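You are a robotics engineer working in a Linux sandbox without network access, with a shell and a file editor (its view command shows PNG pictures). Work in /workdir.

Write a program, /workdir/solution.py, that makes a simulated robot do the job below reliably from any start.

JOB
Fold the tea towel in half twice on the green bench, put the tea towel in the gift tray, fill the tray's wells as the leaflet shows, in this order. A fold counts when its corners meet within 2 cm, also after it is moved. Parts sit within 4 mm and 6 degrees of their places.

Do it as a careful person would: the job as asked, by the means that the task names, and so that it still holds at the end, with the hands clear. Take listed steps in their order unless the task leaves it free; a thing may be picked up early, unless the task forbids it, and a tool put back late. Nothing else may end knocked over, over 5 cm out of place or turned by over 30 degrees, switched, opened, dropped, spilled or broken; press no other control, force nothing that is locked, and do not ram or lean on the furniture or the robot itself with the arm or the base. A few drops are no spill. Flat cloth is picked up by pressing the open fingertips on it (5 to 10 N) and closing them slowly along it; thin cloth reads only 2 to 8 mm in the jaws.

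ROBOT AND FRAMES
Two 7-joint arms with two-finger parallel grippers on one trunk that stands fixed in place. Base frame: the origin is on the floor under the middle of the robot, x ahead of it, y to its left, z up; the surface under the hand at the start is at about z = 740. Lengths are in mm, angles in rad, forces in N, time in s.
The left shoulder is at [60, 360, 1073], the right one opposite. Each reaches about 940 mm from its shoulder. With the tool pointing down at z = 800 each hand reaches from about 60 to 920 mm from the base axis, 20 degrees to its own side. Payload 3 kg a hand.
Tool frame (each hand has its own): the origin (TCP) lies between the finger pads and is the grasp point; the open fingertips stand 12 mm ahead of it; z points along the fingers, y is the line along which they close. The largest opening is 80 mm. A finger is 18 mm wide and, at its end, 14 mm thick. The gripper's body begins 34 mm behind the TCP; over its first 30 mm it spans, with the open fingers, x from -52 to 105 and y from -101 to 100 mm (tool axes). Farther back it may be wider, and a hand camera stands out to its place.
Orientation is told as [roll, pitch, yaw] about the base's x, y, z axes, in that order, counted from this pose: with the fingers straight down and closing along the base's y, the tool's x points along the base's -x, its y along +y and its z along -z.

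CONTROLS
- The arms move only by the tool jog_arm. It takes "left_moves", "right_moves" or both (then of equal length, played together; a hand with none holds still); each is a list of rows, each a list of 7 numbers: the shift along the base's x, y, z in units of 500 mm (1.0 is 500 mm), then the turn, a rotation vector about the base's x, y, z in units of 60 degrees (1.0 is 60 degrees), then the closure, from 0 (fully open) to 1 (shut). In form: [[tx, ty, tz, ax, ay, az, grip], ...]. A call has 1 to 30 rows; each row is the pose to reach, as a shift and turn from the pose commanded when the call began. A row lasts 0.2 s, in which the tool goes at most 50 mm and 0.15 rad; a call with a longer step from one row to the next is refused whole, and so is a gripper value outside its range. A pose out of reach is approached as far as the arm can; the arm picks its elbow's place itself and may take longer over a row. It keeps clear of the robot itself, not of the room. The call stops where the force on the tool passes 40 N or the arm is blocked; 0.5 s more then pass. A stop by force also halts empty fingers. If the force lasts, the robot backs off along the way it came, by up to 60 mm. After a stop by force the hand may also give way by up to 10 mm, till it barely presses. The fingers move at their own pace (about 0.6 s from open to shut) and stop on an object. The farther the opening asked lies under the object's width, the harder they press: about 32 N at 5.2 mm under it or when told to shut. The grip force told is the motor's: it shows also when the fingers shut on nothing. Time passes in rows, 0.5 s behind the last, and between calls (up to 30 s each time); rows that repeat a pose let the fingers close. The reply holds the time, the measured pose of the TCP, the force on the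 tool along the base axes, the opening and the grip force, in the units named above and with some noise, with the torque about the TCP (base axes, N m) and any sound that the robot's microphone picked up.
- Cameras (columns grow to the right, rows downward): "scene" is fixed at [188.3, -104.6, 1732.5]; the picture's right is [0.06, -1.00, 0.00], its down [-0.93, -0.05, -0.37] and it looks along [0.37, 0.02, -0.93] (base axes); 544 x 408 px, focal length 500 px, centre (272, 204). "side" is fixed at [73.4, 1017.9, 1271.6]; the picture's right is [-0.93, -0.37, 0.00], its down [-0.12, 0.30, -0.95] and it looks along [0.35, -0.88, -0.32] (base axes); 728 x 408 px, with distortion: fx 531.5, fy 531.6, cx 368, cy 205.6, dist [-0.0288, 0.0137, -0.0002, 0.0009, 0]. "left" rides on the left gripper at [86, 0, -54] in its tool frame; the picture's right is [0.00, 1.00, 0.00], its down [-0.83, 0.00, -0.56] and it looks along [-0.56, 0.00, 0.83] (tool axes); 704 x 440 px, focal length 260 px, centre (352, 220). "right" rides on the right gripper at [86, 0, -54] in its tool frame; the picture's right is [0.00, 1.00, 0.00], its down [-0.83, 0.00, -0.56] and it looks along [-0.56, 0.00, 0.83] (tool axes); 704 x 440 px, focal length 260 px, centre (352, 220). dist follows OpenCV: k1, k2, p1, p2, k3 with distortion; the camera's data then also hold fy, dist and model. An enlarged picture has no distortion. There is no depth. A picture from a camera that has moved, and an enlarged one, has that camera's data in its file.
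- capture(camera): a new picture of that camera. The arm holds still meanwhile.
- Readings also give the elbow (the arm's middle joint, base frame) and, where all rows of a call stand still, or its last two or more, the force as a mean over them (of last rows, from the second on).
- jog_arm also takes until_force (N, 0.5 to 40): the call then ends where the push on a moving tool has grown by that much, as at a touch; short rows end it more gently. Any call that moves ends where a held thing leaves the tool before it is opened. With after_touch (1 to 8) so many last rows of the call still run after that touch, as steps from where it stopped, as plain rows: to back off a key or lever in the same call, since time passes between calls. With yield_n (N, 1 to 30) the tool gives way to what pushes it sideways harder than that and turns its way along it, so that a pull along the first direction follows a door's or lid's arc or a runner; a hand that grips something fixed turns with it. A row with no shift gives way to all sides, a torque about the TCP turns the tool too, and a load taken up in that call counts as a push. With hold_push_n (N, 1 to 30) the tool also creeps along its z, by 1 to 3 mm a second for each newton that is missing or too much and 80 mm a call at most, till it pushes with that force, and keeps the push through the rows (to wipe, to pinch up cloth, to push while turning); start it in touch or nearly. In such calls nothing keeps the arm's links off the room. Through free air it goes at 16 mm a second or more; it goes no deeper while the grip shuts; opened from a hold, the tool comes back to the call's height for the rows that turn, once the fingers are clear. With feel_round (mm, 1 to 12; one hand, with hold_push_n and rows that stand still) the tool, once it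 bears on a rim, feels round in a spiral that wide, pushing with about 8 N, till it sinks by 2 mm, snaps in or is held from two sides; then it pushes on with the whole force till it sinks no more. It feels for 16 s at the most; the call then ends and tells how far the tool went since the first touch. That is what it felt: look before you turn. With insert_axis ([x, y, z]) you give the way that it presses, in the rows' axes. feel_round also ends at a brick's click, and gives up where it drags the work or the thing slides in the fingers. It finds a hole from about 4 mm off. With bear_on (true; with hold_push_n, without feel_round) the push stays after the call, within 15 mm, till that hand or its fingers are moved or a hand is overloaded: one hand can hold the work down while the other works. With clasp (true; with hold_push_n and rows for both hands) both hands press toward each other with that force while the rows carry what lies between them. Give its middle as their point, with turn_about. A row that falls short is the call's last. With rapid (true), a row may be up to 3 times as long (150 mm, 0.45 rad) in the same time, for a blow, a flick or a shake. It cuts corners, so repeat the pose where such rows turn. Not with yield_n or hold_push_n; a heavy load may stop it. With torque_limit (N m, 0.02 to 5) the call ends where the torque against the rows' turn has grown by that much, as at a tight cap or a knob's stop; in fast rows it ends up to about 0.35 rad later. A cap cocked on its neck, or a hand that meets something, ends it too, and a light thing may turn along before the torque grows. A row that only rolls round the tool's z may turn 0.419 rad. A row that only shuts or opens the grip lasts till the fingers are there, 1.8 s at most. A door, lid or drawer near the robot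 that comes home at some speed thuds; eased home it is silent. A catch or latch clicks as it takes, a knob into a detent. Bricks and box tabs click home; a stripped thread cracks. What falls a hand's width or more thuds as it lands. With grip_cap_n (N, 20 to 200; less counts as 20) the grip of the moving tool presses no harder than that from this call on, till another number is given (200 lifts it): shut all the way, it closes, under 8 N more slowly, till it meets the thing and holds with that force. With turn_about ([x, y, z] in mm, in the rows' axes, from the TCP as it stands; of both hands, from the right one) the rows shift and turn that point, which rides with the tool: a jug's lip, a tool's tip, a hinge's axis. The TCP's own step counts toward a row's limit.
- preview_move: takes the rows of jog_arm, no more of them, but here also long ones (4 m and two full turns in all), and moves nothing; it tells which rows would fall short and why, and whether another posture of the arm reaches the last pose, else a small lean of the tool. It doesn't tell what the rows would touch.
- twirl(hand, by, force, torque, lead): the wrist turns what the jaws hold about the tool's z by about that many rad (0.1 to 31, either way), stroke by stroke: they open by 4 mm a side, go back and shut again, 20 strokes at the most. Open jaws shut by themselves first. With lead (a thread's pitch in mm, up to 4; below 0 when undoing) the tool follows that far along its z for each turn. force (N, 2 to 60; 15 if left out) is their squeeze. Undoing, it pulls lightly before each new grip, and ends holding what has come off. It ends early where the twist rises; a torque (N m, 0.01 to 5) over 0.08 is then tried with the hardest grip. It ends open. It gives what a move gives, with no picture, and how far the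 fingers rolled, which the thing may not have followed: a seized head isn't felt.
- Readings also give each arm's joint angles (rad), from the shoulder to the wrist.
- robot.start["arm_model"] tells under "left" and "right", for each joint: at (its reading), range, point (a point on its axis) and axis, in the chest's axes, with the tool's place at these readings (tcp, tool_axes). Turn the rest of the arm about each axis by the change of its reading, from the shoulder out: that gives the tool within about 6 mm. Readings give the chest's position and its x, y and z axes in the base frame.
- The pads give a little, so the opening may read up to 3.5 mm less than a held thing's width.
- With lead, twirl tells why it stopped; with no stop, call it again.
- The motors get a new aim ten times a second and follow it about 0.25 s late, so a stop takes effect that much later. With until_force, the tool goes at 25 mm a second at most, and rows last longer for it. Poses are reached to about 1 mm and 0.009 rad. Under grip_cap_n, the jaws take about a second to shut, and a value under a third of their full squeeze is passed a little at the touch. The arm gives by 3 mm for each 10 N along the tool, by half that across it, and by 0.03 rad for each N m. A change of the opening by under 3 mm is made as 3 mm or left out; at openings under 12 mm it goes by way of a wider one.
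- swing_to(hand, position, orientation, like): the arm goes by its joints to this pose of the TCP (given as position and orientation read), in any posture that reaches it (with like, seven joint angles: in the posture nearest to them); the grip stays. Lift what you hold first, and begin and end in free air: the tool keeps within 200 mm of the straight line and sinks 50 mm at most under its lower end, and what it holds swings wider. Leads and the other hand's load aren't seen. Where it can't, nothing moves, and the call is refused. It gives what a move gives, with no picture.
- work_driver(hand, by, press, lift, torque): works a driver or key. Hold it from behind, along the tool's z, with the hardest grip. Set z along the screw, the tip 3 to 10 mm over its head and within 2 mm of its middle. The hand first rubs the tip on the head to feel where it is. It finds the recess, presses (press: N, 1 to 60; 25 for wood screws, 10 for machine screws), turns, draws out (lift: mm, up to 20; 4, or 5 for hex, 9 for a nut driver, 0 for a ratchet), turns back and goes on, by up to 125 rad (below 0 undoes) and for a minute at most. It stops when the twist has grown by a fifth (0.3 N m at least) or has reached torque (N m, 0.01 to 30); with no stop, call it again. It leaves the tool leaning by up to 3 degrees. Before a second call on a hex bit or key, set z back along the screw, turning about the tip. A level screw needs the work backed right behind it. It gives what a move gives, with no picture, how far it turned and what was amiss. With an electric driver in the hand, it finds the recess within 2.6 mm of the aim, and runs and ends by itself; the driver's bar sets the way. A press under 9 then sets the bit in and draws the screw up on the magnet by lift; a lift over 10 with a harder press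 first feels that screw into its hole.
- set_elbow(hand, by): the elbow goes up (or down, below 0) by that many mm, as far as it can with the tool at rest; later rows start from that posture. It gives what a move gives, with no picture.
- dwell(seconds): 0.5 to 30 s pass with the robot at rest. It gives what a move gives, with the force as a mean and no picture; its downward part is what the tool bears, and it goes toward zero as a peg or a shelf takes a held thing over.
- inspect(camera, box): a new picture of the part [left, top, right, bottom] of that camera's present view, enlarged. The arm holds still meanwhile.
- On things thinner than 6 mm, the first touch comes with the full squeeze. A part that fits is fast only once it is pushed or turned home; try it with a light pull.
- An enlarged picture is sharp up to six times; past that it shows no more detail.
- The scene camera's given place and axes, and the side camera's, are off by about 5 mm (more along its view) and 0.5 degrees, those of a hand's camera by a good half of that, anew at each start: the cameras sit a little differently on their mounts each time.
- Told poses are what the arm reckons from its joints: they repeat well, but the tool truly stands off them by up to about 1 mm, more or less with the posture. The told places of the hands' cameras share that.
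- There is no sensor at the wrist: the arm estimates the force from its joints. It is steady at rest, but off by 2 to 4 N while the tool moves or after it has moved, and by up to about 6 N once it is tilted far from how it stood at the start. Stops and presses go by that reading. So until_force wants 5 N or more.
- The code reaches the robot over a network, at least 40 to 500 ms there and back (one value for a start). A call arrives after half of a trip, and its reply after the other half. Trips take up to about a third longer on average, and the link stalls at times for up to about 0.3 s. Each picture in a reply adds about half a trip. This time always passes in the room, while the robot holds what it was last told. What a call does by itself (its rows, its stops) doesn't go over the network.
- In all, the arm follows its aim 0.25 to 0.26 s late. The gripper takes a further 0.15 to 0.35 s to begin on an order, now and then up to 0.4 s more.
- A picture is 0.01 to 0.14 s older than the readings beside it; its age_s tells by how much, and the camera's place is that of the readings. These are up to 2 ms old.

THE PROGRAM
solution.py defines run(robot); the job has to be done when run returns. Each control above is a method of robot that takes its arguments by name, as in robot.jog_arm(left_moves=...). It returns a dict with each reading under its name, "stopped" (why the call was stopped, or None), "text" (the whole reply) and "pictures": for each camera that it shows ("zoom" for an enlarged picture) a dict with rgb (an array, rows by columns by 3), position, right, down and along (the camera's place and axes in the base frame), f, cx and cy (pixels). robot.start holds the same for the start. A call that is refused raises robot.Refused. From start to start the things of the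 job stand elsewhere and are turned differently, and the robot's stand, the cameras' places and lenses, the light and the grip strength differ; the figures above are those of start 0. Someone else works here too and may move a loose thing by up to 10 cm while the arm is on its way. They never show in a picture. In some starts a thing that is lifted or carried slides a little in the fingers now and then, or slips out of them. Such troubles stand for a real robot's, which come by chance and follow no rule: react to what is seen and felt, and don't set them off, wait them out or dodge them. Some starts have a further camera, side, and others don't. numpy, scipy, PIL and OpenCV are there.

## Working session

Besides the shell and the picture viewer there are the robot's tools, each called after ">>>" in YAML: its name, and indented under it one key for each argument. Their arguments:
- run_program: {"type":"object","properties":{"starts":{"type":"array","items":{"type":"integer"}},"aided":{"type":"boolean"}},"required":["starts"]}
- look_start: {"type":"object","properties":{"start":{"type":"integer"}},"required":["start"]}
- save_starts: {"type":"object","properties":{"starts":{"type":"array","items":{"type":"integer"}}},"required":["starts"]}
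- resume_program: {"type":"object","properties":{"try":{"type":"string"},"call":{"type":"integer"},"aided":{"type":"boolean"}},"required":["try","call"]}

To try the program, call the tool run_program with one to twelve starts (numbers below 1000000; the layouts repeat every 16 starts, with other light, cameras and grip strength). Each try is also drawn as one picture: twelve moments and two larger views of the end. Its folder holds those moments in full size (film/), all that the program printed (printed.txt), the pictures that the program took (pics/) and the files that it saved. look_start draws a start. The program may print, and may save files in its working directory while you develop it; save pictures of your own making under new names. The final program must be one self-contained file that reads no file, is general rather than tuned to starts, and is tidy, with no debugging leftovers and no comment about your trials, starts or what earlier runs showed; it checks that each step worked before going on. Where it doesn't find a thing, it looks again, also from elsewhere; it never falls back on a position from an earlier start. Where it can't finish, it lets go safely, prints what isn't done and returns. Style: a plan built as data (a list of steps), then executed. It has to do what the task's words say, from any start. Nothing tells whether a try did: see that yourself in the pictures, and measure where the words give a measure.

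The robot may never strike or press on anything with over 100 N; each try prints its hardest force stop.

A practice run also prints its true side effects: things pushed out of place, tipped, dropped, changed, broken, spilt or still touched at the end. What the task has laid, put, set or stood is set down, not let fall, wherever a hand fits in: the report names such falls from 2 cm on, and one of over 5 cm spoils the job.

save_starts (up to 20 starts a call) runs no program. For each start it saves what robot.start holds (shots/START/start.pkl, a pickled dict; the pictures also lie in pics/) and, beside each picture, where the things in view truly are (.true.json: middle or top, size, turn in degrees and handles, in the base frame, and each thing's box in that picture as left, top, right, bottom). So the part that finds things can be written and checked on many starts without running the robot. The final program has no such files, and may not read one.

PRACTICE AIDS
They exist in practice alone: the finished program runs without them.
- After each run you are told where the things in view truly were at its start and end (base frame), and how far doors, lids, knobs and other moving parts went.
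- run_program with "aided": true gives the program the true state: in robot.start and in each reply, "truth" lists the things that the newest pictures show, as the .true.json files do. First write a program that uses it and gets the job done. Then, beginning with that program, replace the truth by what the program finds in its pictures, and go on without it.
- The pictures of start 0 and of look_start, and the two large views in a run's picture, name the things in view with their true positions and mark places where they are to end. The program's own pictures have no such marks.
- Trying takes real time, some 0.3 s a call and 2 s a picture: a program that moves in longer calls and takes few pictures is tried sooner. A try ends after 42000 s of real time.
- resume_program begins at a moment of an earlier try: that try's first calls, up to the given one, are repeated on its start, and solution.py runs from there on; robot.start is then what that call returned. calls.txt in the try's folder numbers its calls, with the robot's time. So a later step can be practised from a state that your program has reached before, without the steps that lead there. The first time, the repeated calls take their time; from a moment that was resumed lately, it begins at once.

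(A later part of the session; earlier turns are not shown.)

```bash
cd /workdir && wc -l src/*.py && cat src/a_base.py src/i_plan.py
```

```text
  238 src/a_base.py
  141 src/b_see.py
  122 src/c_parts.py
  141 src/d_cloth.py
   59 src/e_cell.py
  549 src/f_job.py
  119 src/g_fold.py
  242 src/h_pack.py
  134 src/i_plan.py
 1745 total
"""Fold the tea towel twice, lay it in the gift tray and fill the tray's wells.

Lengths are in mm and angles in rad, in the base frame.  A pose is the vector
[x, y, z, yaw, lean_x, lean_y]: the hand is turned by yaw about the vertical
and its fingers then swing from straight down towards (lean_x, lean_y).
"""
import contextlib
import functools
import itertools
import math
from collections import Counter, namedtuple

import cv2
import numpy as np
from scipy import ndimage, optimize, signal, sparse
from scipy.sparse.csgraph import dijkstra
from scipy.spatial.transform import Rotation

HANDS = ('left', 'right')
SHOULDER = {'left': np.array([60.0, 360.0]), 'right': np.array([60.0, -360.0])}
BENCH = 740.0           # height of the bench top
TOUCH = BENCH + 13      # height of the TCP with the fingertips on the bench
REACH = 765.0           # from the shoulder, fingers straight down on the bench
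WRIST_TRAVEL = 2.65     # to either side of its middle
FINGERS_DOWN = np.diag([-1.0, 1.0, -1.0])


class Trouble(Exception):
    """A step did not have the effect that it should have."""


# ---------------------------------------------------------------- geometry

def vec(*values):
    return np.array(values, float)


def norm(v):
    return float(np.linalg.norm(v))


def unit(v):
    return np.asarray(v, float) / max(norm(v), 1e-9)


def heading(angle):
    return vec(math.cos(angle), math.sin(angle))


def angle_of(v):
    return math.atan2(v[1], v[0])


def across(v):
    return vec(-v[1], v[0])


def nearest_turn(angle, to, period=2 * math.pi):
    return angle + period * round((to - angle) / period)


def pose(xy, z, yaw=0.0, lean=(0.0, 0.0)):
    return vec(xy[0], xy[1], z, yaw, lean[0], lean[1])


def shifted(p, dx=0.0, dy=0.0, dz=0.0):
    return p + vec(dx, dy, dz, 0, 0, 0)


def at_height(p, z):
    return shifted(p, dz=z - p[2])


def tool_axes(p):
    turn = Rotation.from_rotvec([p[5], -p[4], 0]) * Rotation.from_rotvec([0, 0, p[3]])
    return turn.as_matrix() @ FINGERS_DOWN


def read_axes(orientation):
    return Rotation.from_euler('xyz', orientation).as_matrix() @ FINGERS_DOWN


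def reach_limits(z):
    """How near to and far from its shoulder a hand gets at this height, fingers straight down."""
    return (np.interp(z, [760, 830, 980, 1100], [250, 325, 325, 200]),
            np.interp(z, [900, 1100, 1250, 1350], [REACH, 735, 665, 595]))


def within_reach(hand, p):
    out = p[:2] - SHOULDER[hand]
    nearest, farthest = reach_limits(p[2])
    return nearest - 25 < norm(out) - 170 * p[4:] @ unit(out) < farthest + 5


def airborne(hand, xy, z, yaw=0.0, lean=(0.0, 0.0)):
    """A pose that leans further outwards or inwards as far as the arm needs to get there."""
    out = np.asarray(xy, float) - SHOULDER[hand]
    wrist = norm(out) - 200 * unit(out) @ lean
    more = np.clip((wrist - np.clip(wrist, *reach_limits(z))) / 200, -0.5, 0.7)
    most = np.interp(norm(out), [290, 560, 800], [0.05, 0.42, 1.2]) + max(0.0, z - 770) / 600
    return pose(xy, z, yaw, lean + unit(out) * min(more, most - unit(out) @ lean))


def raised(hand, p, z):
    return airborne(hand, p[:2], z, p[3], p[4:])


def easy_yaw(hand, xy):
    """The yaw that has the wrist in the middle of its travel."""
    return angle_of(np.asarray(xy)[:2] - SHOULDER[hand]) + (-0.785 if hand == 'left' else 0.785)


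# ---------------------------------------------------------------- the robot

def rows_for(change, step):
    """How many rows a change of pose takes."""
    return math.ceil(max(norm(change[:3]) / step, (abs(change[3]) + norm(change[4:])) / 0.14, 1) - 1e-6)


class Arms:
    """Moves the hands along poses and keeps their latest readings."""

    def __init__(self, robot):
        self.robot = robot
        self.reading = dict(robot.start)
        self.aim = {hand: pose((0, 0), 0) for hand in HANDS}
        self.aim = {hand: self.measured(hand) for hand in HANDS}
        self.opening = {hand: 80.0 if self.width(hand) > 40 else 0.0 for hand in HANDS}

    def width(self, hand):
        return float(self.reading[hand + '_width'])

    def holds(self, hand):
        return self.opening[hand] == 0 and self.width(hand) > 0.6

    def force(self, hand):
        return np.array(self.reading[hand + '_ft_force'], float)

    def measured(self, hand):
        axes = read_axes(self.reading[hand + '_orientation'])
        lean = unit(axes[:2, 2]) * math.acos(min(1.0, -axes[2, 2]))
        rest = Rotation.from_rotvec([-lean[1], lean[0], 0]).as_matrix() @ axes
        yaw = nearest_turn(angle_of(-rest[:2, 0]), self.aim[hand][3])
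        return vec(*self.reading[hand + '_position'], yaw, *lean)

    def as_moves(self, steps):
        """The robot's form of steps, which maps a hand to its rows, each a pose and an opening."""
        moves = {}
        for hand, rows in steps.items():
            start = self.aim[hand]
            back = tool_axes(start).T
            moves[hand + '_moves'] = [
                [*map(float, (p[:3] - start[:3]) / 500),
                 *map(float, Rotation.from_matrix(tool_axes(p) @ back).as_rotvec() / (math.pi / 3)),
                 float(np.clip(1 - opening / 80, 0, 1))]
                for p, opening in rows]
        return moves

    def can_follow(self, hand, way):
        return 'short' not in self.robot.preview_move(**self.as_moves({hand: [(p, 0) for p in way]}))['text']

    def jog(self, steps, **options):
        reply = self.robot.jog_arm(**self.as_moves(steps), **options)
        self.reading.update(reply)
        cut_short = reply['stopped'] or 'hold_push_n' in options or 'out of reach' in reply['text']
        for hand, rows in steps.items():
            self.aim[hand], self.opening[hand] = rows[-1][0].copy(), rows[-1][1]
            here = self.measured(hand)
            if 'hold_push_n' in options:
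                self.aim[hand] = shifted(here, dz=-0.3 * max(0.0, self.force(hand)[2]))
            elif cut_short or norm(here[:3] - self.aim[hand][:3]) > 8:
                self.aim[hand] = here
        return reply['stopped']

    def move(self, step=45.0, rest=0, opening=None, options=None, **ways):
        """Takes each named hand through its poses, together; tells what stopped them."""
        ways = {hand: [self.aim[hand], *np.atleast_2d(way)] for hand, way in ways.items()}
        rows = {hand: [] for hand in ways}
        for leg in range(1, len(next(iter(ways.values())))):
            spans = [way[leg] - way[leg - 1] for way in ways.values()]
            count = max(rows_for(span, step) for span in spans)
            for hand, span in zip(ways, spans):
                rows[hand] += [ways[hand][leg - 1] + span * (i + 1) / count for i in range(count)]
        for hand in rows:
            width = self.opening[hand] if opening is None else opening
            rows[hand] = [(p, width) for p in rows[hand] + rows[hand][-1:] * rest]
        while any(rows.values()):
            count = min(30, *(self.rows_in_one_call(hand, rows[hand]) for hand in rows))
            stopped = self.jog({hand: rows[hand][:count] for hand in rows}, **(options or {}))
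            if stopped:
                return stopped
            rows = {hand: rows[hand][count:] for hand in rows}
            if any(left and rows_for(left[0][0] - self.aim[hand], 49) > 1 for hand, left in rows.items()):
                return 'out of reach'
        return None

    def rows_in_one_call(self, hand, rows):
        turned = [abs(p[3] - self.aim[hand][3]) > 2.6 for p, _ in rows]
        return turned.index(True) if any(turned) else len(rows)

    def go(self, within=12.0, **how):
        """A move that has to arrive."""
        stopped = self.move(**how)
        for hand in HANDS:
            if hand in how:
                miss = norm(self.measured(hand)[:3] - np.atleast_2d(how[hand])[-1][:3])
                if miss > within:
                    raise Trouble(f'the {hand} hand stayed {miss:.0f} mm short: {stopped}')

    def rise(self, by, *hands):
        self.move(**{hand: raised(hand, self.aim[hand], self.aim[hand][2] + by) for hand in hands})

    def swing(self, hand, target):
        """Goes by the joints to a pose in free air, into the posture with the elbow straight up."""
        orientation = Rotation.from_matrix(tool_axes(target) @ FINGERS_DOWN).as_euler('xyz')
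        mirror, bearing = -1 if hand == 'left' else 1, angle_of(target[:2] - SHOULDER[hand])
        with contextlib.suppress(self.robot.Refused):
            self.reading.update(self.robot.swing_to(
                hand=hand, position=target[:3].tolist(), orientation=orientation.tolist(),
                like=[mirror * bearing, -0.2, 0, 2.2, 0, 1.1, float(mirror * (bearing - target[3]))]))
            self.aim[hand] = target.copy()
            self.aim[hand] = self.measured(hand)

    def untwist(self, *hands, most=0.6):
        """Brings back elbows that have wandered round to the side; the hands have to be in free air."""
        for hand in hands:
            if abs(self.reading[hand + '_joint angles'][2]) > most:
                self.swing(hand, self.aim[hand])

    def raise_elbows(self, *hands):
        """Does the same for elbows that have only begun to wander, with the hands at rest."""
        for hand in hands:
            if abs(self.reading[hand + '_joint angles'][2]) > 0.25:
                with contextlib.suppress(self.robot.Refused):
                    self.reading.update(self.robot.set_elbow(hand=hand, by=200))

    def set_jaws(self, opening, *hands, **options):
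        self.jog({hand: [(self.aim[hand], opening)] for hand in hands}, **options)


class Job:
    """The steps of the plan; each one looks before it acts and checks what it has done."""

    def __init__(self, robot):
        self.cell = Cell(robot)
        self.packer = Packer(self.cell)
        self.towel = self.spreader = self.folder = self.outline = self.relief = None
        self.attempts = 0       # at the second fold

    def look_round(self):
        self.cell.survey()
        self.packer.calibrate(self.take_stock().tray)

    def take_stock(self):
        self.relief = self.packer.survey()
        return self.relief

    def is_in_the_way(self, part):
        depth, y = part.xy[0] - self.cell.near, part.xy[1]
        return (y > self.towel.right_y - 150 or y > self.towel.tray_side - 60 and depth < 440
                or part.kind is FLASK and depth < 430 and y > self.relief.tray.compartment[1] - 200
                or (part.kind is TIN or norm(part.xy - SHOULDER['right']) > REACH + 30) and not self.is_aside(part))

    def is_aside(self, part):
        return part.xy[1] < self.relief.tray.corners()[:, 1].min() - 70

    def clear_bench(self):
        for _ in range(2 * len(LEAFLET)):
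            relief = self.take_stock()
            self.towel = Towel(self.cell, relief.tray)
            if not any(map(self.is_in_the_way, relief.parts)):
                break
            self.packer.set_aside(relief, itertools.filterfalse(self.is_aside, relief.parts), self.is_in_the_way)
        self.spreader, self.folder = Spreader(self.towel), Folder(self.towel)

    def spread(self):
        self.outline = self.spreader.spread()

    def fold_once(self):
        self.outline = self.folder.fold_once(self.outline)
        self.check_size('the first fold', SHORT, LONG / 2)

    def fold_again(self):
        self.attempts += 1
        self.outline = self.folder.fold_again(self.outline, self.slack())
        self.check_packet('the second fold', BENCH, self.slack())

    def slack(self):
        """The checks keep a margin to what the job allows; a towel that is creased from refolding gets some of it."""
        return float(np.clip(self.attempts - 2, 0, 5))

    def check_size(self, move, length, width):
        seen = self.outline.box()[2:]
        if not (-10 < seen[0] - length < 35 and -25 < seen[1] - width < 30):
            raise Trouble(f'after {move} the towel measures {seen[0]:.0f} by {seen[1]:.0f} mm')

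    def check_packet(self, move, floor, slack):
        self.check_size(move, LONG / 2, SHORT / 2)
        if not self.outline.is_neat_packet(slack):
            raise Trouble(f'after {move} the corners do not meet')
        height = self.towel.corner_height(self.outline, floor)
        if height > 19.5 + slack / 8:
            raise Trouble(f'after {move} a corner stands {height:.0f} mm high')

    def put_in_tray(self):
        self.outline = self.folder.put_in_tray(self.towel.packet(self.outline.middle, BENCH), self.relief.tray)
        self.check_packet('the move to the tray', TRAY_FLOOR, 9)
        if not self.relief.tray.encloses(self.outline.points):
            raise Trouble("the towel lies over the tray's wall")
        self.relief = None

    def fill_well(self, well):
        relief, kind = self.relief or self.take_stock(), LEAFLET[well]
        for _ in range(3):
            if relief.is_filled(well):
                return
            parts = [part for part in relief.loose_parts() if part.kind is kind]
            if not parts:
                raise Trouble(f'no {kind.name} stands on the bench')
            errands = [self.packer.plan(relief, part, relief.tray.wells[well], TRAY_FLOOR) for part in parts]
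            if any(errands):
                self.packer.seat(relief, min(filter(None, errands), key=lambda errand: sum(errand.way[:, 2] - errand.pick[2])), well)
            else:
                crowd = [part for part in relief.loose_parts() if norm(part.xy - parts[0].xy) < 160]
                self.packer.set_aside(relief, crowd, lambda part: part.kind is not kind)
            relief = self.take_stock()
        if not relief.is_filled(well):
            raise Trouble(f'the {kind.name} does not stand in its well')

    def let_go(self):
        """Puts down whatever is held and takes the hands clear."""
        self.relief = None
        self.packer.put_back()
        if self.towel:
            self.towel.put_down()
        self.cell.rest(*HANDS)


# What a step is for, what it does, how many steps to go back where it fails, and how often.
Step = namedtuple('Step', 'goal action back tries')

PLAN = [
    Step('find the bench and the tray', Job.look_round, 0, 3),
    Step('stand the parts clear of the folding place', Job.clear_bench, 0, 6),
    Step('spread the towel', Job.spread, 0, 2),
    Step('fold the towel in half', Job.fold_once, 1, 12),
    Step('fold the towel in half again', Job.fold_again, 2, 12),
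    Step('find the tray again', Job.take_stock, 0, 3),
    Step('put the towel in the tray', Job.put_in_tray, 4, 5),
    *(Step(f'stand the {kind.name} in well {well + 1}', functools.partial(Job.fill_well, well=well), 0, 6)
      for well, kind in enumerate(LEAFLET)),
    Step('take the hands clear', Job.let_go, 0, 1),
]


def run(robot):
    job, failures, at = Job(robot), Counter(), 0
    while at < len(PLAN):
        step = PLAN[at]
        try:
            step.action(job)
            at += 1
        except (Trouble, robot.Refused) as trouble:
            print(f'Could not {step.goal}: {trouble}.')
            with contextlib.suppress(robot.Refused):
                job.let_go()
            failures[at] += 1
            if failures[at] == step.tries:
                print('Not done:', '; '.join(step.goal for step in PLAN[at:]))
                return
            at -= step.back
    print('The job is done.')
```

```bash
cd /workdir && cat src/f_job.py src/g_fold.py
```

```text
# Where to pinch, the line along which the fingers close, their opening, the way in which
# the cloth leads from there to the other hand, and whether the fingertips stand on it.
Pinch = namedtuple('Pinch', 'spot closing opening lead on_cloth', defaults=[True])


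class Pair(namedtuple('Pair', 'middle angle span lean')):
    """Both hands on a line that runs from the right to the left one; they lean apart and close across it."""

    @classmethod
    def through(cls, right, left, lean=0.0):
        line = left - right
        return cls((right + left) / 2, nearest_turn(angle_of(line), math.pi / 2), norm(line), lean)

    @property
    def forwards(self):
        return -across(heading(self.angle))

    def at(self, x, y, angle=math.pi / 2):
        return self._replace(middle=vec(x, y), angle=angle)

    def closer(self, by):
        return self._replace(span=self.span - 2 * by)

    def spot(self, hand):
        return self.middle + OUTWARDS[hand][1] * heading(self.angle) * self.span / 2

    def apart(self, span):
        """Side by side, as the hands come and go."""
        return self._replace(angle=np.clip(self.angle, 0.9, math.pi - 0.9), span=max(self.span, span), lean=0)

    def poses(self, high, ahead=0.0, tip=0.0):
        """The hands this high over the bench, shifted and with the fingers tipped across their line."""
        return {hand: airborne(hand, self.spot(hand) + ahead * self.forwards, TOUCH + high,
                               self.angle - (math.pi if hand == 'left' else 0),
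                               tip * self.forwards - side * self.lean * heading(self.angle))
                for hand, side in zip(HANDS, (1, -1))}


class Towel:
    """Looking at the towel and handling it; it is always laid by drawing it along as it comes down."""

    def __init__(self, cell, tray):
        self.cell, self.arms = cell, cell.arms
        near_hem = max(cell.near + np.interp(cell.near, [330, 430], [45, 35]), 305)
        self.hems = {-1: near_hem, 1: near_hem + SHORT}
        reach = SHOULDER['right'][1] + math.sqrt(REACH ** 2 - (self.hems[1] - 40 - SHOULDER['right'][0]) ** 2)
        self.tray_side = tray.corners()[:, 1].max()
        self.right_y = min(max(min(reach - 20, reach / 2 + 15), self.tray_side + 65), cell.left_edge - 530)
        self.middle = vec(near_hem + SHORT / 2, self.right_y + LONG / 2)
        self.gathered = {}

    # -- looking

    def outline(self, hand, level=BENCH + 2, step=1.5):
        cell = self.cell
        return Outline(TopView(cell.picture(hand), (cell.near - 20, cell.right_edge),
                               (cell.near + WORK_DEPTH, cell.left_edge + 20), level, step))

    def overview(self, xy, height=420.0):
        """The outline from above, by the right hand's camera unless that hand holds the towel."""
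        cell = self.cell
        if self.arms.holds('right'):
            cell.travel(left=cell.viewpoint('left', xy, height, ahead=0.45))
            return self.outline('left')
        cell.travel(opening=80, left=cell.rest_pose('left'),
                    right=cell.viewpoint('right', (xy[0], min(xy[1], self.right_y + 130)), height, ahead=0.5))
        self.arms.untwist(*HANDS)
        return self.outline('right')

    def find(self):
        """Looks from one place after another until the whole towel shows."""
        outlines = []
        for shift in (0, 0), (-60, -330), (90, 0), (90, -330):
            with contextlib.suppress(Trouble):
                outlines.append(self.overview(self.middle + shift))
                if outlines[-1].whole():
                    break
        if not outlines:
            raise Trouble('the towel is nowhere to be seen')
        return max(outlines, key=lambda outline: outline.area)

    def packet(self, xy, floor):
        """The outline of the twice folded towel, seen from straight above its fold."""
        cell = self.cell
        cell.travel(opening=80, left=cell.rest_pose('left'), right=cell.viewpoint('right', xy, 280, math.pi / 2, 0.45))
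        self.arms.untwist(*HANDS)
        return self.outline('right', floor + 4, 1.0)

    def corner_height(self, outline, floor):
        """How high the packet's open corner stands, from how far it seems to move as the camera comes down."""
        middle, along, out = outline.packet_axes()
        spot, level = middle - 92 * along, floor + 4
        self.cell.travel(right=self.cell.viewpoint('right', spot + 85 * out, floor - BENCH + 112, math.pi / 2, 1.9))
        edges, slopes = [], []
        for seen in outline, self.outline('right', level, 1.0):
            edges.append(seen.edges(spot, out, 12)[1] @ out)
            slopes.append((edges[-1] - seen.view.eye[:2] @ out) / (seen.view.eye[2] - level))
        return level - floor + (edges[1] - edges[0]) / (slopes[1] - slopes[0])

    def close_look(self, places, yaws):
        cell = self.cell
        cell.travel(**{hand: cell.viewpoint(hand, xy, 200, yaws[hand]) for hand, xy in places.items()})
        return {hand: self.outline(hand) for hand in places}

    # -- the fingers on the cloth

    def stance(self, hand, pinch, turn=0.0):
        """The pose for a pinch, leaning only about the line along which the fingers close."""
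        out = pinch.spot - SHOULDER[hand]
        side = across(pinch.closing) * math.copysign(1, across(pinch.closing) @ out)
        lean = min(0.55, max(0.0, norm(out) - REACH) / 170 / max(0.2, side @ unit(out)))
        easy = easy_yaw(hand, pinch.spot)
        if lean > 0.22:
            yaw = nearest_turn(angle_of(-side), easy)
        else:
            yaw = nearest_turn(angle_of(side), easy - np.clip(turn / 2, -0.85, 0.85), math.pi)
        return pose(pinch.spot, TOUCH + 5 + 7 * lean, yaw, side * lean)

    def touch_down(self, hands):
        """Sinks slowly until the fingertips bear on the bench or on a pile of cloth."""
        aims = self.arms.aim
        while hands:
            stopped = self.arms.move(step=1, options={'until_force': 14},
                                     **{hand: at_height(aims[hand], TOUCH - 1 + 7 * norm(aims[hand][4:])) for hand in hands})
            others = [hand for hand in hands if stopped and hand not in stopped]
            hands = others if len(others) < len(hands) else []

    def press(self, strokes, push):
        """With the fingertips pressed down, takes each hand through its shifts and openings."""
        self.touch_down(list(strokes))
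        rows = {}
        for hand, stroke in strokes.items():
            start = self.arms.aim[hand]
            rows[hand] = [(start, self.arms.opening[hand])] * 2
            rows[hand] += [(shifted(start, *shift), opening) for shift, opening in stroke]
        return self.arms.jog(rows, hold_push_n=push)

    def pleat(self, hands):
        """Closes the fingers along the cloth, so that it rises between them."""
        self.gathered.update({hand: self.arms.opening[hand] for hand in hands})
        if self.press({hand: [(vec(0, 0), self.gathered[hand] * part) for part in np.linspace(0.8, 0, 5)]
                       for hand in hands}, 9.0):
            self.arms.set_jaws(0, *hands)

    def unpleat(self, slides):
        """Presses the pleats down and strokes them open while the hands slide so far; then rises."""
        self.press({hand: [(slide * part, self.gathered[hand] * part) for part in np.linspace(0.2, 1, 5)]
                    for hand, slide in slides.items()}, 8.0)
        self.arms.rise(50, *slides)

    def take_hold(self, hands, least=TWO_SHEETS):
        """Pleats the cloth and tries the hold with a small lift; a hand with too little tries again, wider."""
        arms, stances = self.arms, dict(self.arms.aim)
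        for attempt in range(3):
            if attempt:
                arms.opening.update({hand: min(80.0, self.gathered[hand] + 10) for hand in hands})
                arms.move(step=5, rest=1, **{hand: stances[hand] for hand in hands})
            self.pleat(hands)
            arms.move(step=8, rest=2, **{hand: at_height(arms.aim[hand], TOUCH + 22) for hand in hands})
            hands = [hand for hand in hands if arms.width(hand) < least]
            if not hands:
                return
        raise Trouble('the towel does not come between the fingers')

    def rake(self, inwards):
        """One finger of each hand pins the layers down while the other pushes their edge up against it."""
        arms = self.arms
        for _ in range(3):
            arms.opening.update({hand: arms.width(hand) for hand in HANDS})
            rows = math.ceil(max(arms.opening.values()) / 3.6)
            shut = np.clip(np.arange(-1, rows + 5) / rows, 0, 1)        # the jaws answer later than the arm
            if rows < 3 or not self.press({hand: [(inwards * (gap - 3) / 2 * (a + b) / 2, gap * (1 - c))
                                                  for a, b, c in zip(shut, shut[1:], shut[2:])]
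                                           for hand, gap in arms.opening.items()}, 12.0):
                break
        arms.move(step=8, rest=2, opening=0,
                  **{hand: at_height(shifted(arms.aim[hand], *5 * inwards), TOUCH + 22) for hand in HANDS})
        return all(map(arms.holds, HANDS))

    def clasp(self, hand, end):
        """Closes the fingers, on the way to a pose, on cloth that already stands between them."""
        start, opening = self.arms.aim[hand], self.arms.opening[hand]
        self.arms.jog({hand: [(end + (start - end) * min(1, part * 1.3), opening * part)
                              for part in (*np.linspace(0.9, 0, 10), 0, 0)]})

    def pinch(self, pinches, rise=0.0):
        """Pinches the cloth up; tells for each hand the yaw that has it leading inwards."""
        stances, yaws = {}, {}
        for hand, pinch in pinches.items():
            turn = nearest_turn(angle_of(-OUTWARDS[hand]) - angle_of(pinch.lead), 0)
            stances[hand] = shifted(self.stance(hand, pinch, turn), dz=rise if pinch.on_cloth else 0)
            easy = easy_yaw(hand, self.middle + OUTWARDS[hand] * LONG / 2)
            yaws[hand] = np.clip(stances[hand][3] + turn, easy - WRIST_TRAVEL + 0.5, easy + WRIST_TRAVEL - 0.5)
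            self.arms.opening[hand] = pinch.opening
        self.cell.travel(**stances)
        pressed = [hand for hand, pinch in pinches.items() if pinch.on_cloth]
        if pressed:
            self.take_hold(pressed)
        for hand in pinches.keys() - pressed:
            self.arms.move(step=1, **{hand: shifted(stances[hand], dz=-3.7)})
            self.arms.set_jaws(0, hand)
            self.gathered[hand] = 45.0
        if not all(TWO_SHEETS < self.arms.width(hand) < 20 for hand in pinches):
            raise Trouble('the towel is not between the fingers')
        return yaws

    def check_hold(self, *hands):
        for hand in hands:
            if not self.arms.holds(hand):
                raise Trouble(f'the towel has slipped out of the {hand} hand')

    def let_go(self, *hands):
        """Opens just above the bench and rises."""
        arms = self.arms
        hands = [hand for hand in hands if arms.opening[hand] < 80]
        if hands:
            arms.move(**{hand: at_height(arms.aim[hand], max(arms.aim[hand][2], TOUCH + 7)) for hand in hands})
            arms.set_jaws(80, *hands)
            arms.rise(50, *hands)

    # -- carrying it by its tips

    def lift(self, starts):
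        self.arms.raise_elbows(*starts)
        rises = {}
        for hand, start in starts.items():
            here = self.arms.aim[hand]
            rises[hand] = airborne(hand, here[:2], (here[2] + start[2]) / 2, here[3])
        self.arms.go(step=40, rest=2, within=25, **{hand: [rises[hand], starts[hand]] for hand in starts})
        self.check_hold(*starts)

    def path(self, hand, end, way, length, drag):
        """The poses that lay hanging cloth of this length behind the hand."""
        profile = [(length + drag, length + 15), (length, length - 30), (length / 2, length / 2 - 18),
                   (35, 24), (0, 10)]
        return [airborne(hand, end[:2] - way * back, TOUCH + high, end[3]) for back, high in profile]

    def path_over_edge(self, hand, end):
        """The poses that let the towel down in front of the bench and draw it in over the edge."""
        near = self.cell.near
        profile = [(max(near, 330), SHORT), (near - 33, SHORT), (near - 33, SHORT - 90), (near + 30, 130),
                   (near + 130, 70), (end[0] - 35, 24), (end[0], 10)]
        return [airborne(hand, (x, end[1]), TOUCH + high, end[3]) for x, high in profile]

    def lay(self, hand, end, way, length, drag):
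        """Lifts the towel clear and lays it, moving along way, until the hand is at end."""
        path = self.path(hand, end, way, length, drag)
        self.lift({hand: path[0]})
        self.arms.untwist(hand)
        self.arms.go(step=30, **{hand: path[1:]})
        self.check_hold(hand)

    def stretch_and_lay(self, yaws, way, inset, longest):
        """Pulls the hanging towel taut between the hands and lays it across the bench; tells their span."""
        arms = self.arms
        span = np.clip(norm(arms.aim['left'][:2] - arms.aim['right'][:2]) - 15, 300, longest - 15)
        end, drag = vec(self.hems[way], self.right_y) + inset, min(50, 72 - inset[0])
        ends = {'right': pose(end, 0, yaws['right']), 'left': pose(end + (0, span), 0, yaws['left'])}
        path = self.path_over_edge if way > 0 else functools.partial(self.path, way=vec(way, 0), length=SHORT - 20, drag=drag)
        self.lift({hand: path(hand, end)[0] for hand, end in ends.items()})
        arms.move(step=10, options={'until_force': 5.5}, left=shifted(arms.aim['left'], dy=longest - span))
        self.check_hold(*HANDS)
        taut = arms.aim['left'][1] - arms.aim['right'][1]
        ends['left'][1] = ends['right'][1] + 0.96 * taut
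        arms.go(step=30, within=20, **{hand: path(hand, end) for hand, end in ends.items()})
        self.check_hold(*HANDS)
        return taut

    def put_down(self):
        """Lays whatever the hands still hold on the free part of the bench and lets go."""
        arms = self.arms
        held = [hand for hand in HANDS if arms.holds(hand) and arms.aim[hand][2] > TOUCH + 130]
        self.let_go(*(hand for hand in HANDS if not arms.holds(hand) or arms.aim[hand][2] < TOUCH + 30))
        if len(held) == 2:
            middle = (arms.aim['left'][:2] + arms.aim['right'][:2]) / 2
            ends = {hand: arms.aim[hand][:2] - middle + (self.middle[0], max(middle[1], self.right_y + 130))
                    for hand in HANDS}
            arms.move(step=30, **{hand: [airborne(hand, ends[hand], z, arms.aim[hand][3])
                                         for z in (max(arms.aim[hand][2], 1000), TOUCH + 22)] for hand in HANDS})
        elif held:
            hand = held[0]
            self.cell.rest(HANDS[hand == 'left'])
            end = pose(self.middle + OUTWARDS[hand] * 160, 0, arms.aim[hand][3])
            start = airborne(hand, self.middle - OUTWARDS[hand] * 60, TOUCH + 420, end[3])
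< truncated lines 287-406 >
...                   break
        self.doubled = int(taut < 370)
        towel.let_go(*HANDS)

    def sharp_tips(self, outline):
        """The outline's tips that the left hand gets to, the most corner-like one first."""
        tips = {tuple(tip.round(-1)): (tip, inwards)
                for tip, inwards in (outline.tip(heading(angle)) for angle in np.arange(12) * math.pi / 6)}
        return sorted(tips.values(), key=lambda tip: 70 * outline.fill(tip[0]) - norm(tip[0] - outline.middle)
                      + 3 * max(0, norm(tip[0] - SHOULDER['left']) - REACH)
                      + 3 * max(0, 270 - norm(tip[0] - SHOULDER['left']))
                      + 9 * max(0, self.cell.near + 10 - tip[0][0], tip[0][1] + 10 - self.cell.left_edge))

    def take_tips(self, tips, rise=0.0):
        """Gathers each tip from both sides, after a close look at it."""
        looks = {hand: nearest_turn(angle_of(inwards), easy_yaw(hand, tip), math.pi)
                 for hand, (tip, inwards) in tips.items()}
        outlines = self.towel.close_look({hand: tip + 15 * inwards for hand, (tip, inwards) in tips.items()}, looks)
        pinches = {}
        for hand, (tip, inwards) in tips.items():
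            tip, inwards = outlines[hand].tip(-inwards, tip, 45)
            spot, half = outlines[hand].cross_section(tip + 40 * inwards, across(inwards))
            if half >= 28:
                pinches[hand] = Pinch(spot, across(inwards), np.clip(2 * half - 22, 42, 80), inwards)
            else:
                pinches[hand] = Pinch(spot - 10 * inwards, across(inwards), 79.0, inwards, False)
        return self.towel.pinch(pinches, rise)

    def trail(self, tip):
        """Lays the towel out behind a tip that stays in the left hand; tells that hand's yaw and the last tip."""
        towel = self.towel
        towel.let_go(*HANDS)
        self.cell.rest('right')
        yaws = self.take_tips({'left': tip}, 6)
        end = pose((towel.middle[0], towel.right_y + 490), 0, yaws['left'])
        towel.lay('left', end, vec(0, 1), 490, 40)
        self.cell.travel(right=self.cell.viewpoint('right', end[:2] - vec(0, 420), 300, 0.8))
        return yaws, towel.outline('right').tip(vec(0, -1))

    def upper_corner(self, outline):
        """Of the corners that the diagonal lay shows, the one whose stripes run on over the middle."""
        behind = self.towel.middle + (240, 20)
        corners = [outline.tip(unit(vec(1, 0) + 0.5 * OUTWARDS[hand]), behind, 315) for hand in HANDS]
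        upper = outline.weave(vec(self.towel.hems[-1] + 117, (corners[0][0][1] + corners[1][0][1]) / 2))
        unlike = [abs(nearest_turn(outline.weave(tip + 55 * inwards) - upper, 0, math.pi / 2))
                  for tip, inwards in corners]
        return corners[int(np.argmin([max(u, 0.14) - 1e-4 * c[0][0] for u, c in zip(unlike, corners)]))]

    def turn_open(self, outline, corner):
        """Turns the upper corner over like a page and lays the towel from its long edge, if it has one."""
        towel = self.towel
        if corner[0][1] > towel.right_y + 240:
            tips, yaws = {'left': corner}, {'right': self.arms.aim['right'][3]}
            far_end = self.arms.aim['right'][:2] - vec(0, 35)
        else:
            tips, yaws = {'right': corner, 'left': outline.tip(vec(0, 1))}, {}
            far_end = tips['left'][0]
            towel.let_go('right')
        if norm(far_end - corner[0]) < 395:
            return False
        yaws.update(self.take_tips(tips))
        towel.stretch_and_lay(yaws, 1, (-10, 40), 400)
        towel.unpleat({hand: 24 * OUTWARDS[hand] + (16, 0) for hand in HANDS})
        return True

    # -- from a sheet to a flat one

    def near_corners(self, outline):
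        return {hand: outline.tip(unit(vec(-1, 0) + 0.8 * OUTWARDS[hand])) for hand in HANDS}

    def hem_is_in_front(self, outline):
        corners = self.near_corners(outline)
        hem = corners['left'][0] - corners['right'][0]
        return (395 < norm(hem) < 475 and abs(hem[0]) < 0.45 * hem[1]
                and min(tip[0] for tip, _ in corners.values()) > self.cell.near)

    def take_hem(self, outline, flap, inset, opening):
        """Pleats both ends of a line that runs this far from the near hem."""
        middle, axis, length, _ = outline.box()
        spots = []
        for out in -axis, axis:
            on_line = outline.edges(middle + out * (length / 2 - 60), across(axis))[1] - flap * across(axis)
            spots.append(outline.edges(on_line, out)[1] - inset * out)
        pair = Pair.through(*spots)
        self.towel.come_down(pair, opening)
        self.towel.take_hold(HANDS)
        return pair

    def lay_afresh(self, outline, troubles):
        """Hangs the towel from its near hem and lays it again, with that hem over the bench's edge."""
        towel, flap = self.towel, 38.0 + 3 * troubles
        pair = self.take_hem(outline, flap, 30, 46.0 + 6 * troubles)
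        edge, length = pair.at(self.cell.near, towel.middle[1]), SHORT - flap - 18
        towel.follow(pair.poses(length + 30), edge.poses(length + 30, length + 150), step=35, rest=3, within=25)
        towel.check_hold(*HANDS)
        towel.follow(edge.poses(length + 10, length + 145), edge.poses(length - 28, length + 37), edge.poses(65, 120),
                     edge.poses(55, 10, -0.3), edge.poses(35, -22, -0.3), within=20)
        towel.check_hold(*HANDS)
        self.arms.set_jaws(60, *HANDS)
        towel.follow(edge.poses(120, 30), within=40)
        self.draw_back(towel.overview(towel.middle))

    def draw_back(self, outline):
        """Slides the far corners back, so that the near hem comes in over the edge."""
        starts, strokes = {}, {}
        for hand, corner, out in zip(HANDS, outline.corners()[2:], outline.bisectors()[2:]):
            way = vec(np.clip(self.towel.hems[1] - corner[0], 80, 145), 0) + 3 * OUTWARDS[hand]
            end = airborne(hand, corner - 25 * out + way, TOUCH)
            starts[hand] = shifted(end, *-way, 7 + 12 * norm(end[4:]))
            strokes[hand] = [(way * part, 0) for part in np.linspace(0.1, 1, 10)]
        self.cell.travel(opening=0, **starts)
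        self.towel.press(strokes, 6.0)
        self.arms.rise(50, *HANDS)

    def iron(self, outline, left, right):
        """Ploughs these two corners open, presses them down and draws the towel taut between them."""
        arms, outs, glides = self.arms, {'left': outline.bisectors()[left], 'right': outline.bisectors()[right]}, {}
        corners = {hand: outline.corner(out) for hand, out in outs.items()}
        for hand, close in self.towel.close_look(corners, dict.fromkeys(HANDS, 0.0)).items():
            corner = close.corner(outs[hand], corners[hand])
            run_up, beyond = (60, 12) if close.bluntness(corner) > 0.1 else (20, -8)
            end = airborne(hand, corner + beyond * outs[hand], TOUCH)
            glides[hand] = [shifted(end, *-back * outs[hand], high + 12 * norm(end[4:]))
                            for back, high in ((run_up, 11), (14, 9), (0, 3.5))]
        self.cell.travel(opening=0, **{hand: glide[0] for hand, glide in glides.items()})
        arms.move(step=8, **glides)
        self.towel.press({hand: [(out * slide, 0) for slide in (3, 6, 9, 12)] for hand, out in outs.items()}, 6.0)
        arms.rise(50, *HANDS)

    def open_dog_ears(self, outline, _):
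        self.iron(outline, 1, 0)

    def smooth(self, outline, _):
        """Irons along both diagonals, or only in front while a far corner is tucked under."""
        tucked = max(map(outline.bluntness, outline.corners()[2:])) > 0.15
        for left, right in [(1, 0)] if tucked else [(2, 0), (1, 3)]:
            self.iron(outline, left, right)

    def turn_over(self, outline, troubles):
        """Turns what is tucked under to the top, where it falls open as the towel is laid."""
        towel, body = self.towel, SHORT - self.FLAP
        pair = self.take_hem(outline, self.FLAP, self.choices.uniform(18, 26), 54.0 + 6 * troubles)
        towel.over_the_edge(pair, towel.middle[1], body - 20)
        towel.draw_in(pair.at(towel.hems[-1] + body - 10, towel.middle[1]))


class Folder:
    """Makes the two folds and takes the packet to the tray."""

    BITES = vec(42, 35)     # how much of the side the near and the far hand rake up

    def __init__(self, towel):
        self.towel, self.cell, self.arms = towel, towel.cell, towel.arms
        self.crease = vec(max(self.cell.near + 230, 555), max(towel.tray_side, -150) + SHORT / 2 + 52)

    def middle_line(self, outline, inset):
        """The hands over both ends of the line that halves the towel's length, the right one in front."""
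        middle, axis, _, width = outline.box()
        front, back = (np.mean(outline.edges(middle + out * (width / 2 - 50), axis), axis=0)
                       for out in (across(axis), -across(axis)))
        line = unit(back - front)
        front, back = outline.edges(front, line)
        return Pair.through(front + inset * line, back - inset * line)

    def along_side(self, outline, axis, depths, insets):
        """The near and the far end of a line that runs this deep inside the side that faces the tray."""
        middle, axis = outline.box()[0], axis * math.copysign(1, axis[0])
        inwards, ends = across(axis), []
        for out, depth, inset in zip((-axis, axis), depths, insets):
            side = outline.edges(middle + 80 * out, inwards)[0]
            ends.append(outline.edges(side + 26 * inwards, out)[1] + (depth - 26) * inwards - inset * out)
        return ends

    def fold_once(self, outline):
        """Lifted by both ends of its middle line, the towel hangs in halves; so it is laid down again."""
        towel, pair = self.towel, self.middle_line(outline, 24)
        towel.come_down(pair, 40)
        towel.take_hold(HANDS)
        towel.over_the_edge(pair, self.crease[1], LONG / 2 - 13)
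        towel.draw_in(pair.at(*self.crease))
        return towel.overview(self.crease - (40, 0))

    def take_side(self, outline, slack):
        """Rakes up the side that faces the tray; tells where the hands are and where they have to lay it."""
        towel, inwards = self.towel, outline.box()[1]
        spots = self.along_side(outline, across(inwards), (self.BITES - 8) / 2, (20, 22))
        ends = [outline.edges(spot, inwards, 20)[1] - (bite - 2) * inwards + 3 * across(inwards)
                for spot, bite in zip(spots, self.BITES)]
        pair = Pair.through(*spots, 0.2)
        self.arms.opening.update(right=self.BITES[0] + 8, left=self.BITES[1] + 8)
        towel.come_down(pair, None, -0.02)
        if not (towel.rake(inwards) and 3.7 - 0.2 * slack < self.arms.width('right') < 10.5 + slack):
            self.arms.set_jaws(40, *HANDS)
            self.arms.rise(60, *HANDS)
            towel.part(pair)
            raise Trouble('the fingers have not got both layers of the side')
        return pair._replace(middle=pair.middle + 23 * inwards), Pair.through(*ends, pair.lean).closer(-1)

    def fold_again(self, outline, slack):
        """Turns one side over onto the other."""
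        towel, (pair, end) = self.towel, self.take_side(outline, slack)
        towel.follow(pair.poses(70, -45), pair.poses(105, -norm(end.middle - pair.middle) / 2, 0.1), step=30)
        towel.follow(end.poses(70, 45, 0.3), end.poses(22, 0, 0.35), step=20, rest=1)
        towel.check_hold(*HANDS)
        self.arms.set_jaws(40, *HANDS)
        towel.follow(end.poses(22, -14, 0.2), end.poses(35, -26, 0.2), end.poses(80, -36), step=10, within=40, opening=80)
        self.stroke_down(end)
        towel.part(end)
        return towel.packet(end.middle - (0, 60), BENCH)

    def stroke_down(self, pair):
        """One finger of each hand pins the packet while the other strokes its open side flat."""
        self.towel.follow(*(pair.poses(high, 16, -0.015) for high in (60, 22, 10)), rest=1, opening=0, within=20)
        stroke = [(-pair.forwards * max(0, gap - 5) / 2, gap) for gap in np.linspace(10, 70, 12)]
        self.towel.press(dict.fromkeys(HANDS, stroke), 9.0)
        self.arms.rise(50, *HANDS)

    def draw_near(self, outline):
        """Slides the packet towards the tray where its closed corner is a long reach for the right hand."""
        near, far = self.along_side(outline, outline.box()[1], (30, 30), (0, 0))
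        way = vec(0, SHOULDER['right'][1] + math.sqrt((REACH - 10) ** 2 - (far[0] + 30 - SHOULDER['right'][0]) ** 2) - far[1])
        if way[1] > -10:
            return outline
        self.cell.travel(opening=80, right=pose((near + far) / 2, TOUCH + 10, angle_of(far - near) + math.pi / 2))
        self.towel.press({'right': [(way * part, 80) for part in np.linspace(0.05, 1, 20)]}, 6.0)
        self.arms.rise(50, 'right')
        return self.towel.packet(outline.middle + way, BENCH)

    def plough(self, pair):
        """A finger of the left hand runs along under the lifted fold and stands it up between the jaws."""
        for deeper in 0, 7, 14:
            for entry in 65, 55, 45, 30:
                stations = (entry, 70, -11), (entry, 16, -11), (entry - 5, 16, 20 + deeper), (13, 16, 27 + deeper)
                way = [pair.closer(by).poses(high, ahead, 0.25)['left'] for by, high, ahead in stations]
                if self.arms.can_follow('left', way):
                    break
            self.arms.go(step=12, rest=1, left=way)
            self.towel.clasp('left', pair.closer(13).poses(9, deeper - 9)['left'])
            if self.arms.width('left') > FOUR_SHEETS:
                return
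            self.towel.let_go('left')
        raise Trouble('the fold does not come between the fingers')

    def put_in_tray(self, outline, tray):
        """Takes it by the fold, the closed corner first, and draws it in over the tray's wall."""
        towel, outline = self.towel, self.draw_near(outline)
        pair = Pair.through(*self.along_side(outline, outline.box()[1], (25, 25), (25, 20))[::-1], 0.25)
        towel.come_down(pair, 60)
        self.arms.move(opening=80, left=pair.poses(70)['left'])
        towel.take_hold(['right'], FOUR_SHEETS)
        self.arms.go(step=8, rest=2, right=at_height(self.arms.aim['right'], TOUCH + 85))
        towel.check_hold('right')
        self.plough(pair)
        pair = pair.closer(4)
        end = pair.at(*tray.compartment, angle_of(tray.along) + math.pi)
        towel.follow(pair.poses(65, -15), end.poses(70, 100, 0.2), end.poses(60, 20, 0.2), end.poses(36, -55, 0.2),
                     end.poses(26, -38, 0.2), step=20, within=20)
        towel.check_hold(*HANDS)
        self.arms.set_jaws(40, *HANDS)
        self.arms.move(step=30, **{hand: [end.poses(50, -55, 0.2)[hand], end.poses(high, -45)[hand]]
                                   for hand, high in zip(HANDS, (100, 200))})
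        self.arms.move(left=[shifted(self.arms.aim['left'], *by * end.forwards, dz) for by, dz in ((120, 0), (300, 80))])
        return towel.packet(tray.compartment, TRAY_FLOOR)
```

```bash
cd /workdir && sed -n 280,412p src/f_job.py
```

```text
            arms.move(step=30, **{hand: [airborne(hand, ends[hand], z, arms.aim[hand][3])
                                         for z in (max(arms.aim[hand][2], 1000), TOUCH + 22)] for hand in HANDS})
        elif held:
            hand = held[0]
            self.cell.rest(HANDS[hand == 'left'])
            end = pose(self.middle + OUTWARDS[hand] * 160, 0, arms.aim[hand][3])
            start = airborne(hand, self.middle - OUTWARDS[hand] * 60, TOUCH + 420, end[3])
            arms.move(step=30, **{hand: [airborne(hand, arms.aim[hand][:2], start[2], end[3]), start,
                                         airborne(hand, end[:2], TOUCH + 20, end[3])]})
        if any(arms.holds(hand) and arms.aim[hand][2] > TOUCH + 45 for hand in HANDS):
            arms.move(step=30, **{hand: airborne(hand, arms.aim[hand][:2], TOUCH + 40, arms.aim[hand][3])
                                  for hand in HANDS if arms.holds(hand)})
        self.let_go(*HANDS)

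    # -- carrying it by a line across it

    def follow(self, *stations, **how):
        self.arms.go(**{hand: [station[hand] for station in stations] for hand in HANDS}, **how)

    def come_down(self, pair, opening, tip=0.0):
        """From apart to where the hands all but touch the cloth."""
        self.cell.travel(opening=opening, **pair.apart(220).poses(200))
        self.follow(pair.poses(100), pair.poses(20, 0, tip), pair.poses(8, 0, tip), rest=1)

    def part(self, pair):
        """The hands open, rise and go apart."""
        self.arms.opening.update(left=80.0, right=80.0)
        ends = pair.apart(330).poses(250)
        self.arms.move(**ends)
        for hand in HANDS:
            if norm(self.arms.aim[hand][:3] - ends[hand][:3]) > 40:
                self.arms.swing(hand, ends[hand])

    def over_the_edge(self, pair, y, length):
        """Lets the cloth hang down in front of the bench, whose edge smooths it as it is drawn in."""
        edge = pair.at(self.cell.near, y)
        turning = pair.at(max(pair.middle[0], 500), (pair.middle[1] + 2 * y) / 3, pair.angle / 2 + math.pi / 4)
        self.follow(pair.poses(100), turning.poses(length + 30), edge.poses(length + 30, -33, -0.3),
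                    step=35, rest=3, within=25)
        self.check_hold(*HANDS)
        self.follow(edge.poses(length - 40, -33, -0.4), edge.poses(55, 10, -0.4), edge.poses(40, 50, -0.4), within=25)

    def draw_in(self, end):
        """Drags the cloth in and lets go low over the bench."""
        self.follow(end.poses(35, -40, -0.4), end.poses(17, 0, -0.4), step=25)
        self.check_hold(*HANDS)
        self.arms.set_jaws(40, *HANDS)
        self.follow(end.poses(26, 35, -0.4), end.poses(90, 35, -0.4), step=30, within=40)
        self.part(end)


class Spreader:
    """Opens the heap out between the hands, then lays it afresh and turns it over until it is flat."""

    FLAP = 80.0         # of the hem that is left lying on top when the towel is turned over

    def __init__(self, towel):
        self.towel, self.cell, self.arms = towel, towel.cell, towel.arms
        self.choices = np.random.default_rng(0)
        self.doubled = 0    # how many times in a row the towel has hung in more than one layer

    def spread(self, passes=45):
        towel, done, troubles = self.towel, [], 0
        for count in range(passes):
            outline = towel.find()
            if (outline.lies_flat(np.interp(count, [6, 16], [0, 0.2])) and outline.lies_face_up()
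                    and norm(outline.middle - towel.middle) < 90):
                return outline
            move = self.next_move(outline, done, troubles)
            try:
                move(outline, troubles)
                done, troubles = [] if move in (self.shake_out, self.open_out) else [*done, move], 0
            except Trouble as trouble:
                print(f'While spreading the towel: {trouble}.')
                troubles += 1
                towel.put_down()
                self.cell.rest(*HANDS)
        raise Trouble('the towel does not come to lie flat')

    def next_move(self, outline, done, troubles):
        """Chooses by how the towel lies and by the moves done since it was opened out."""
        _, axis, length, width = outline.box()
        if (outline.middle[1] < self.towel.tray_side + 60 or outline.lies_folded()
                or self.doubled % 3 and troubles < 2 or troubles % 5 == 4):
            return self.shake_out
        if (troubles > 2 or len(done) > 16 or outline.area < 0.58 * LONG * SHORT or abs(axis[0]) > 0.45
                or not (436 if done else 395) < length < 495 or width < 195):
            return self.open_out
        if outline.lies_flat(0.2) and not outline.lies_face_up():
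            return self.turn_over
        if done[-1:] == [self.lay_afresh]:
            return self.smooth
        if done[-1:] == [self.turn_over] and max(map(outline.bluntness, outline.corners()[:2])) > 0.1:
            return self.open_dog_ears
        if done[-1:] != [self.smooth] and self.hem_is_in_front(outline):
            return self.lay_afresh
        return self.open_out if done[-2:] == [self.turn_over] * 2 else self.turn_over

    def shake_out(self, outline, troubles):
        """Lifts the towel by its top layer alone, so that it falls open, and brings it to the free place."""
        corner = outline.corner(unit(vec(-1, 1)))
        spot = outline.thickest() if troubles else corner + 65 * unit(outline.middle - corner)
        spot = spot + min(troubles, 2) * self.choices.uniform(-12, 12, 2)
        other, hand = HANDS if norm(spot - SHOULDER['right']) < REACH else HANDS[::-1]
        self.cell.rest(other)
        self.towel.pinch({hand: Pinch(spot, across(unit(spot - SHOULDER[hand])), 38.0, OUTWARDS[other])}, 12)
        self.arms.rise(150, hand)
        self.doubled = 0 if TWO_SHEETS < self.arms.width(hand) < FOUR_SHEETS else self.doubled + 1
        self.towel.put_down()

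    # -- from a heap to a sheet

    def open_out(self, outline, troubles):
        """Hung from a tip, the towel ends in a true corner; hung from that, in the opposite one."""
        towel, tips, taut = self.towel, self.sharp_tips(outline), 0.0
        tip = tips[self.choices.integers(np.clip(troubles, 1, len(tips)))]
        if outline.area > 0.58 * LONG * SHORT:
            tip = self.trail(tip)[1]
        for _ in range(3):
            yaws, tip = self.trail(tip)
            if self.arms.aim['left'][1] - tip[0][1] > 335:
                taut = towel.stretch_and_lay({**yaws, **self.take_tips({'right': tip})}, -1, (22, 0), 510)
                towel.let_go('left')
                outline = towel.overview(towel.middle)
                tip = self.upper_corner(outline)
                if taut > 470 and self.turn_open(outline, tip):
                    break
        self.doubled = int(taut < 370)
        towel.let_go(*HANDS)

    def sharp_tips(self, outline):
        """The outline's tips that the left hand gets to, the most corner-like one first."""
        tips = {tuple(tip.round(-1)): (tip, inwards)
```

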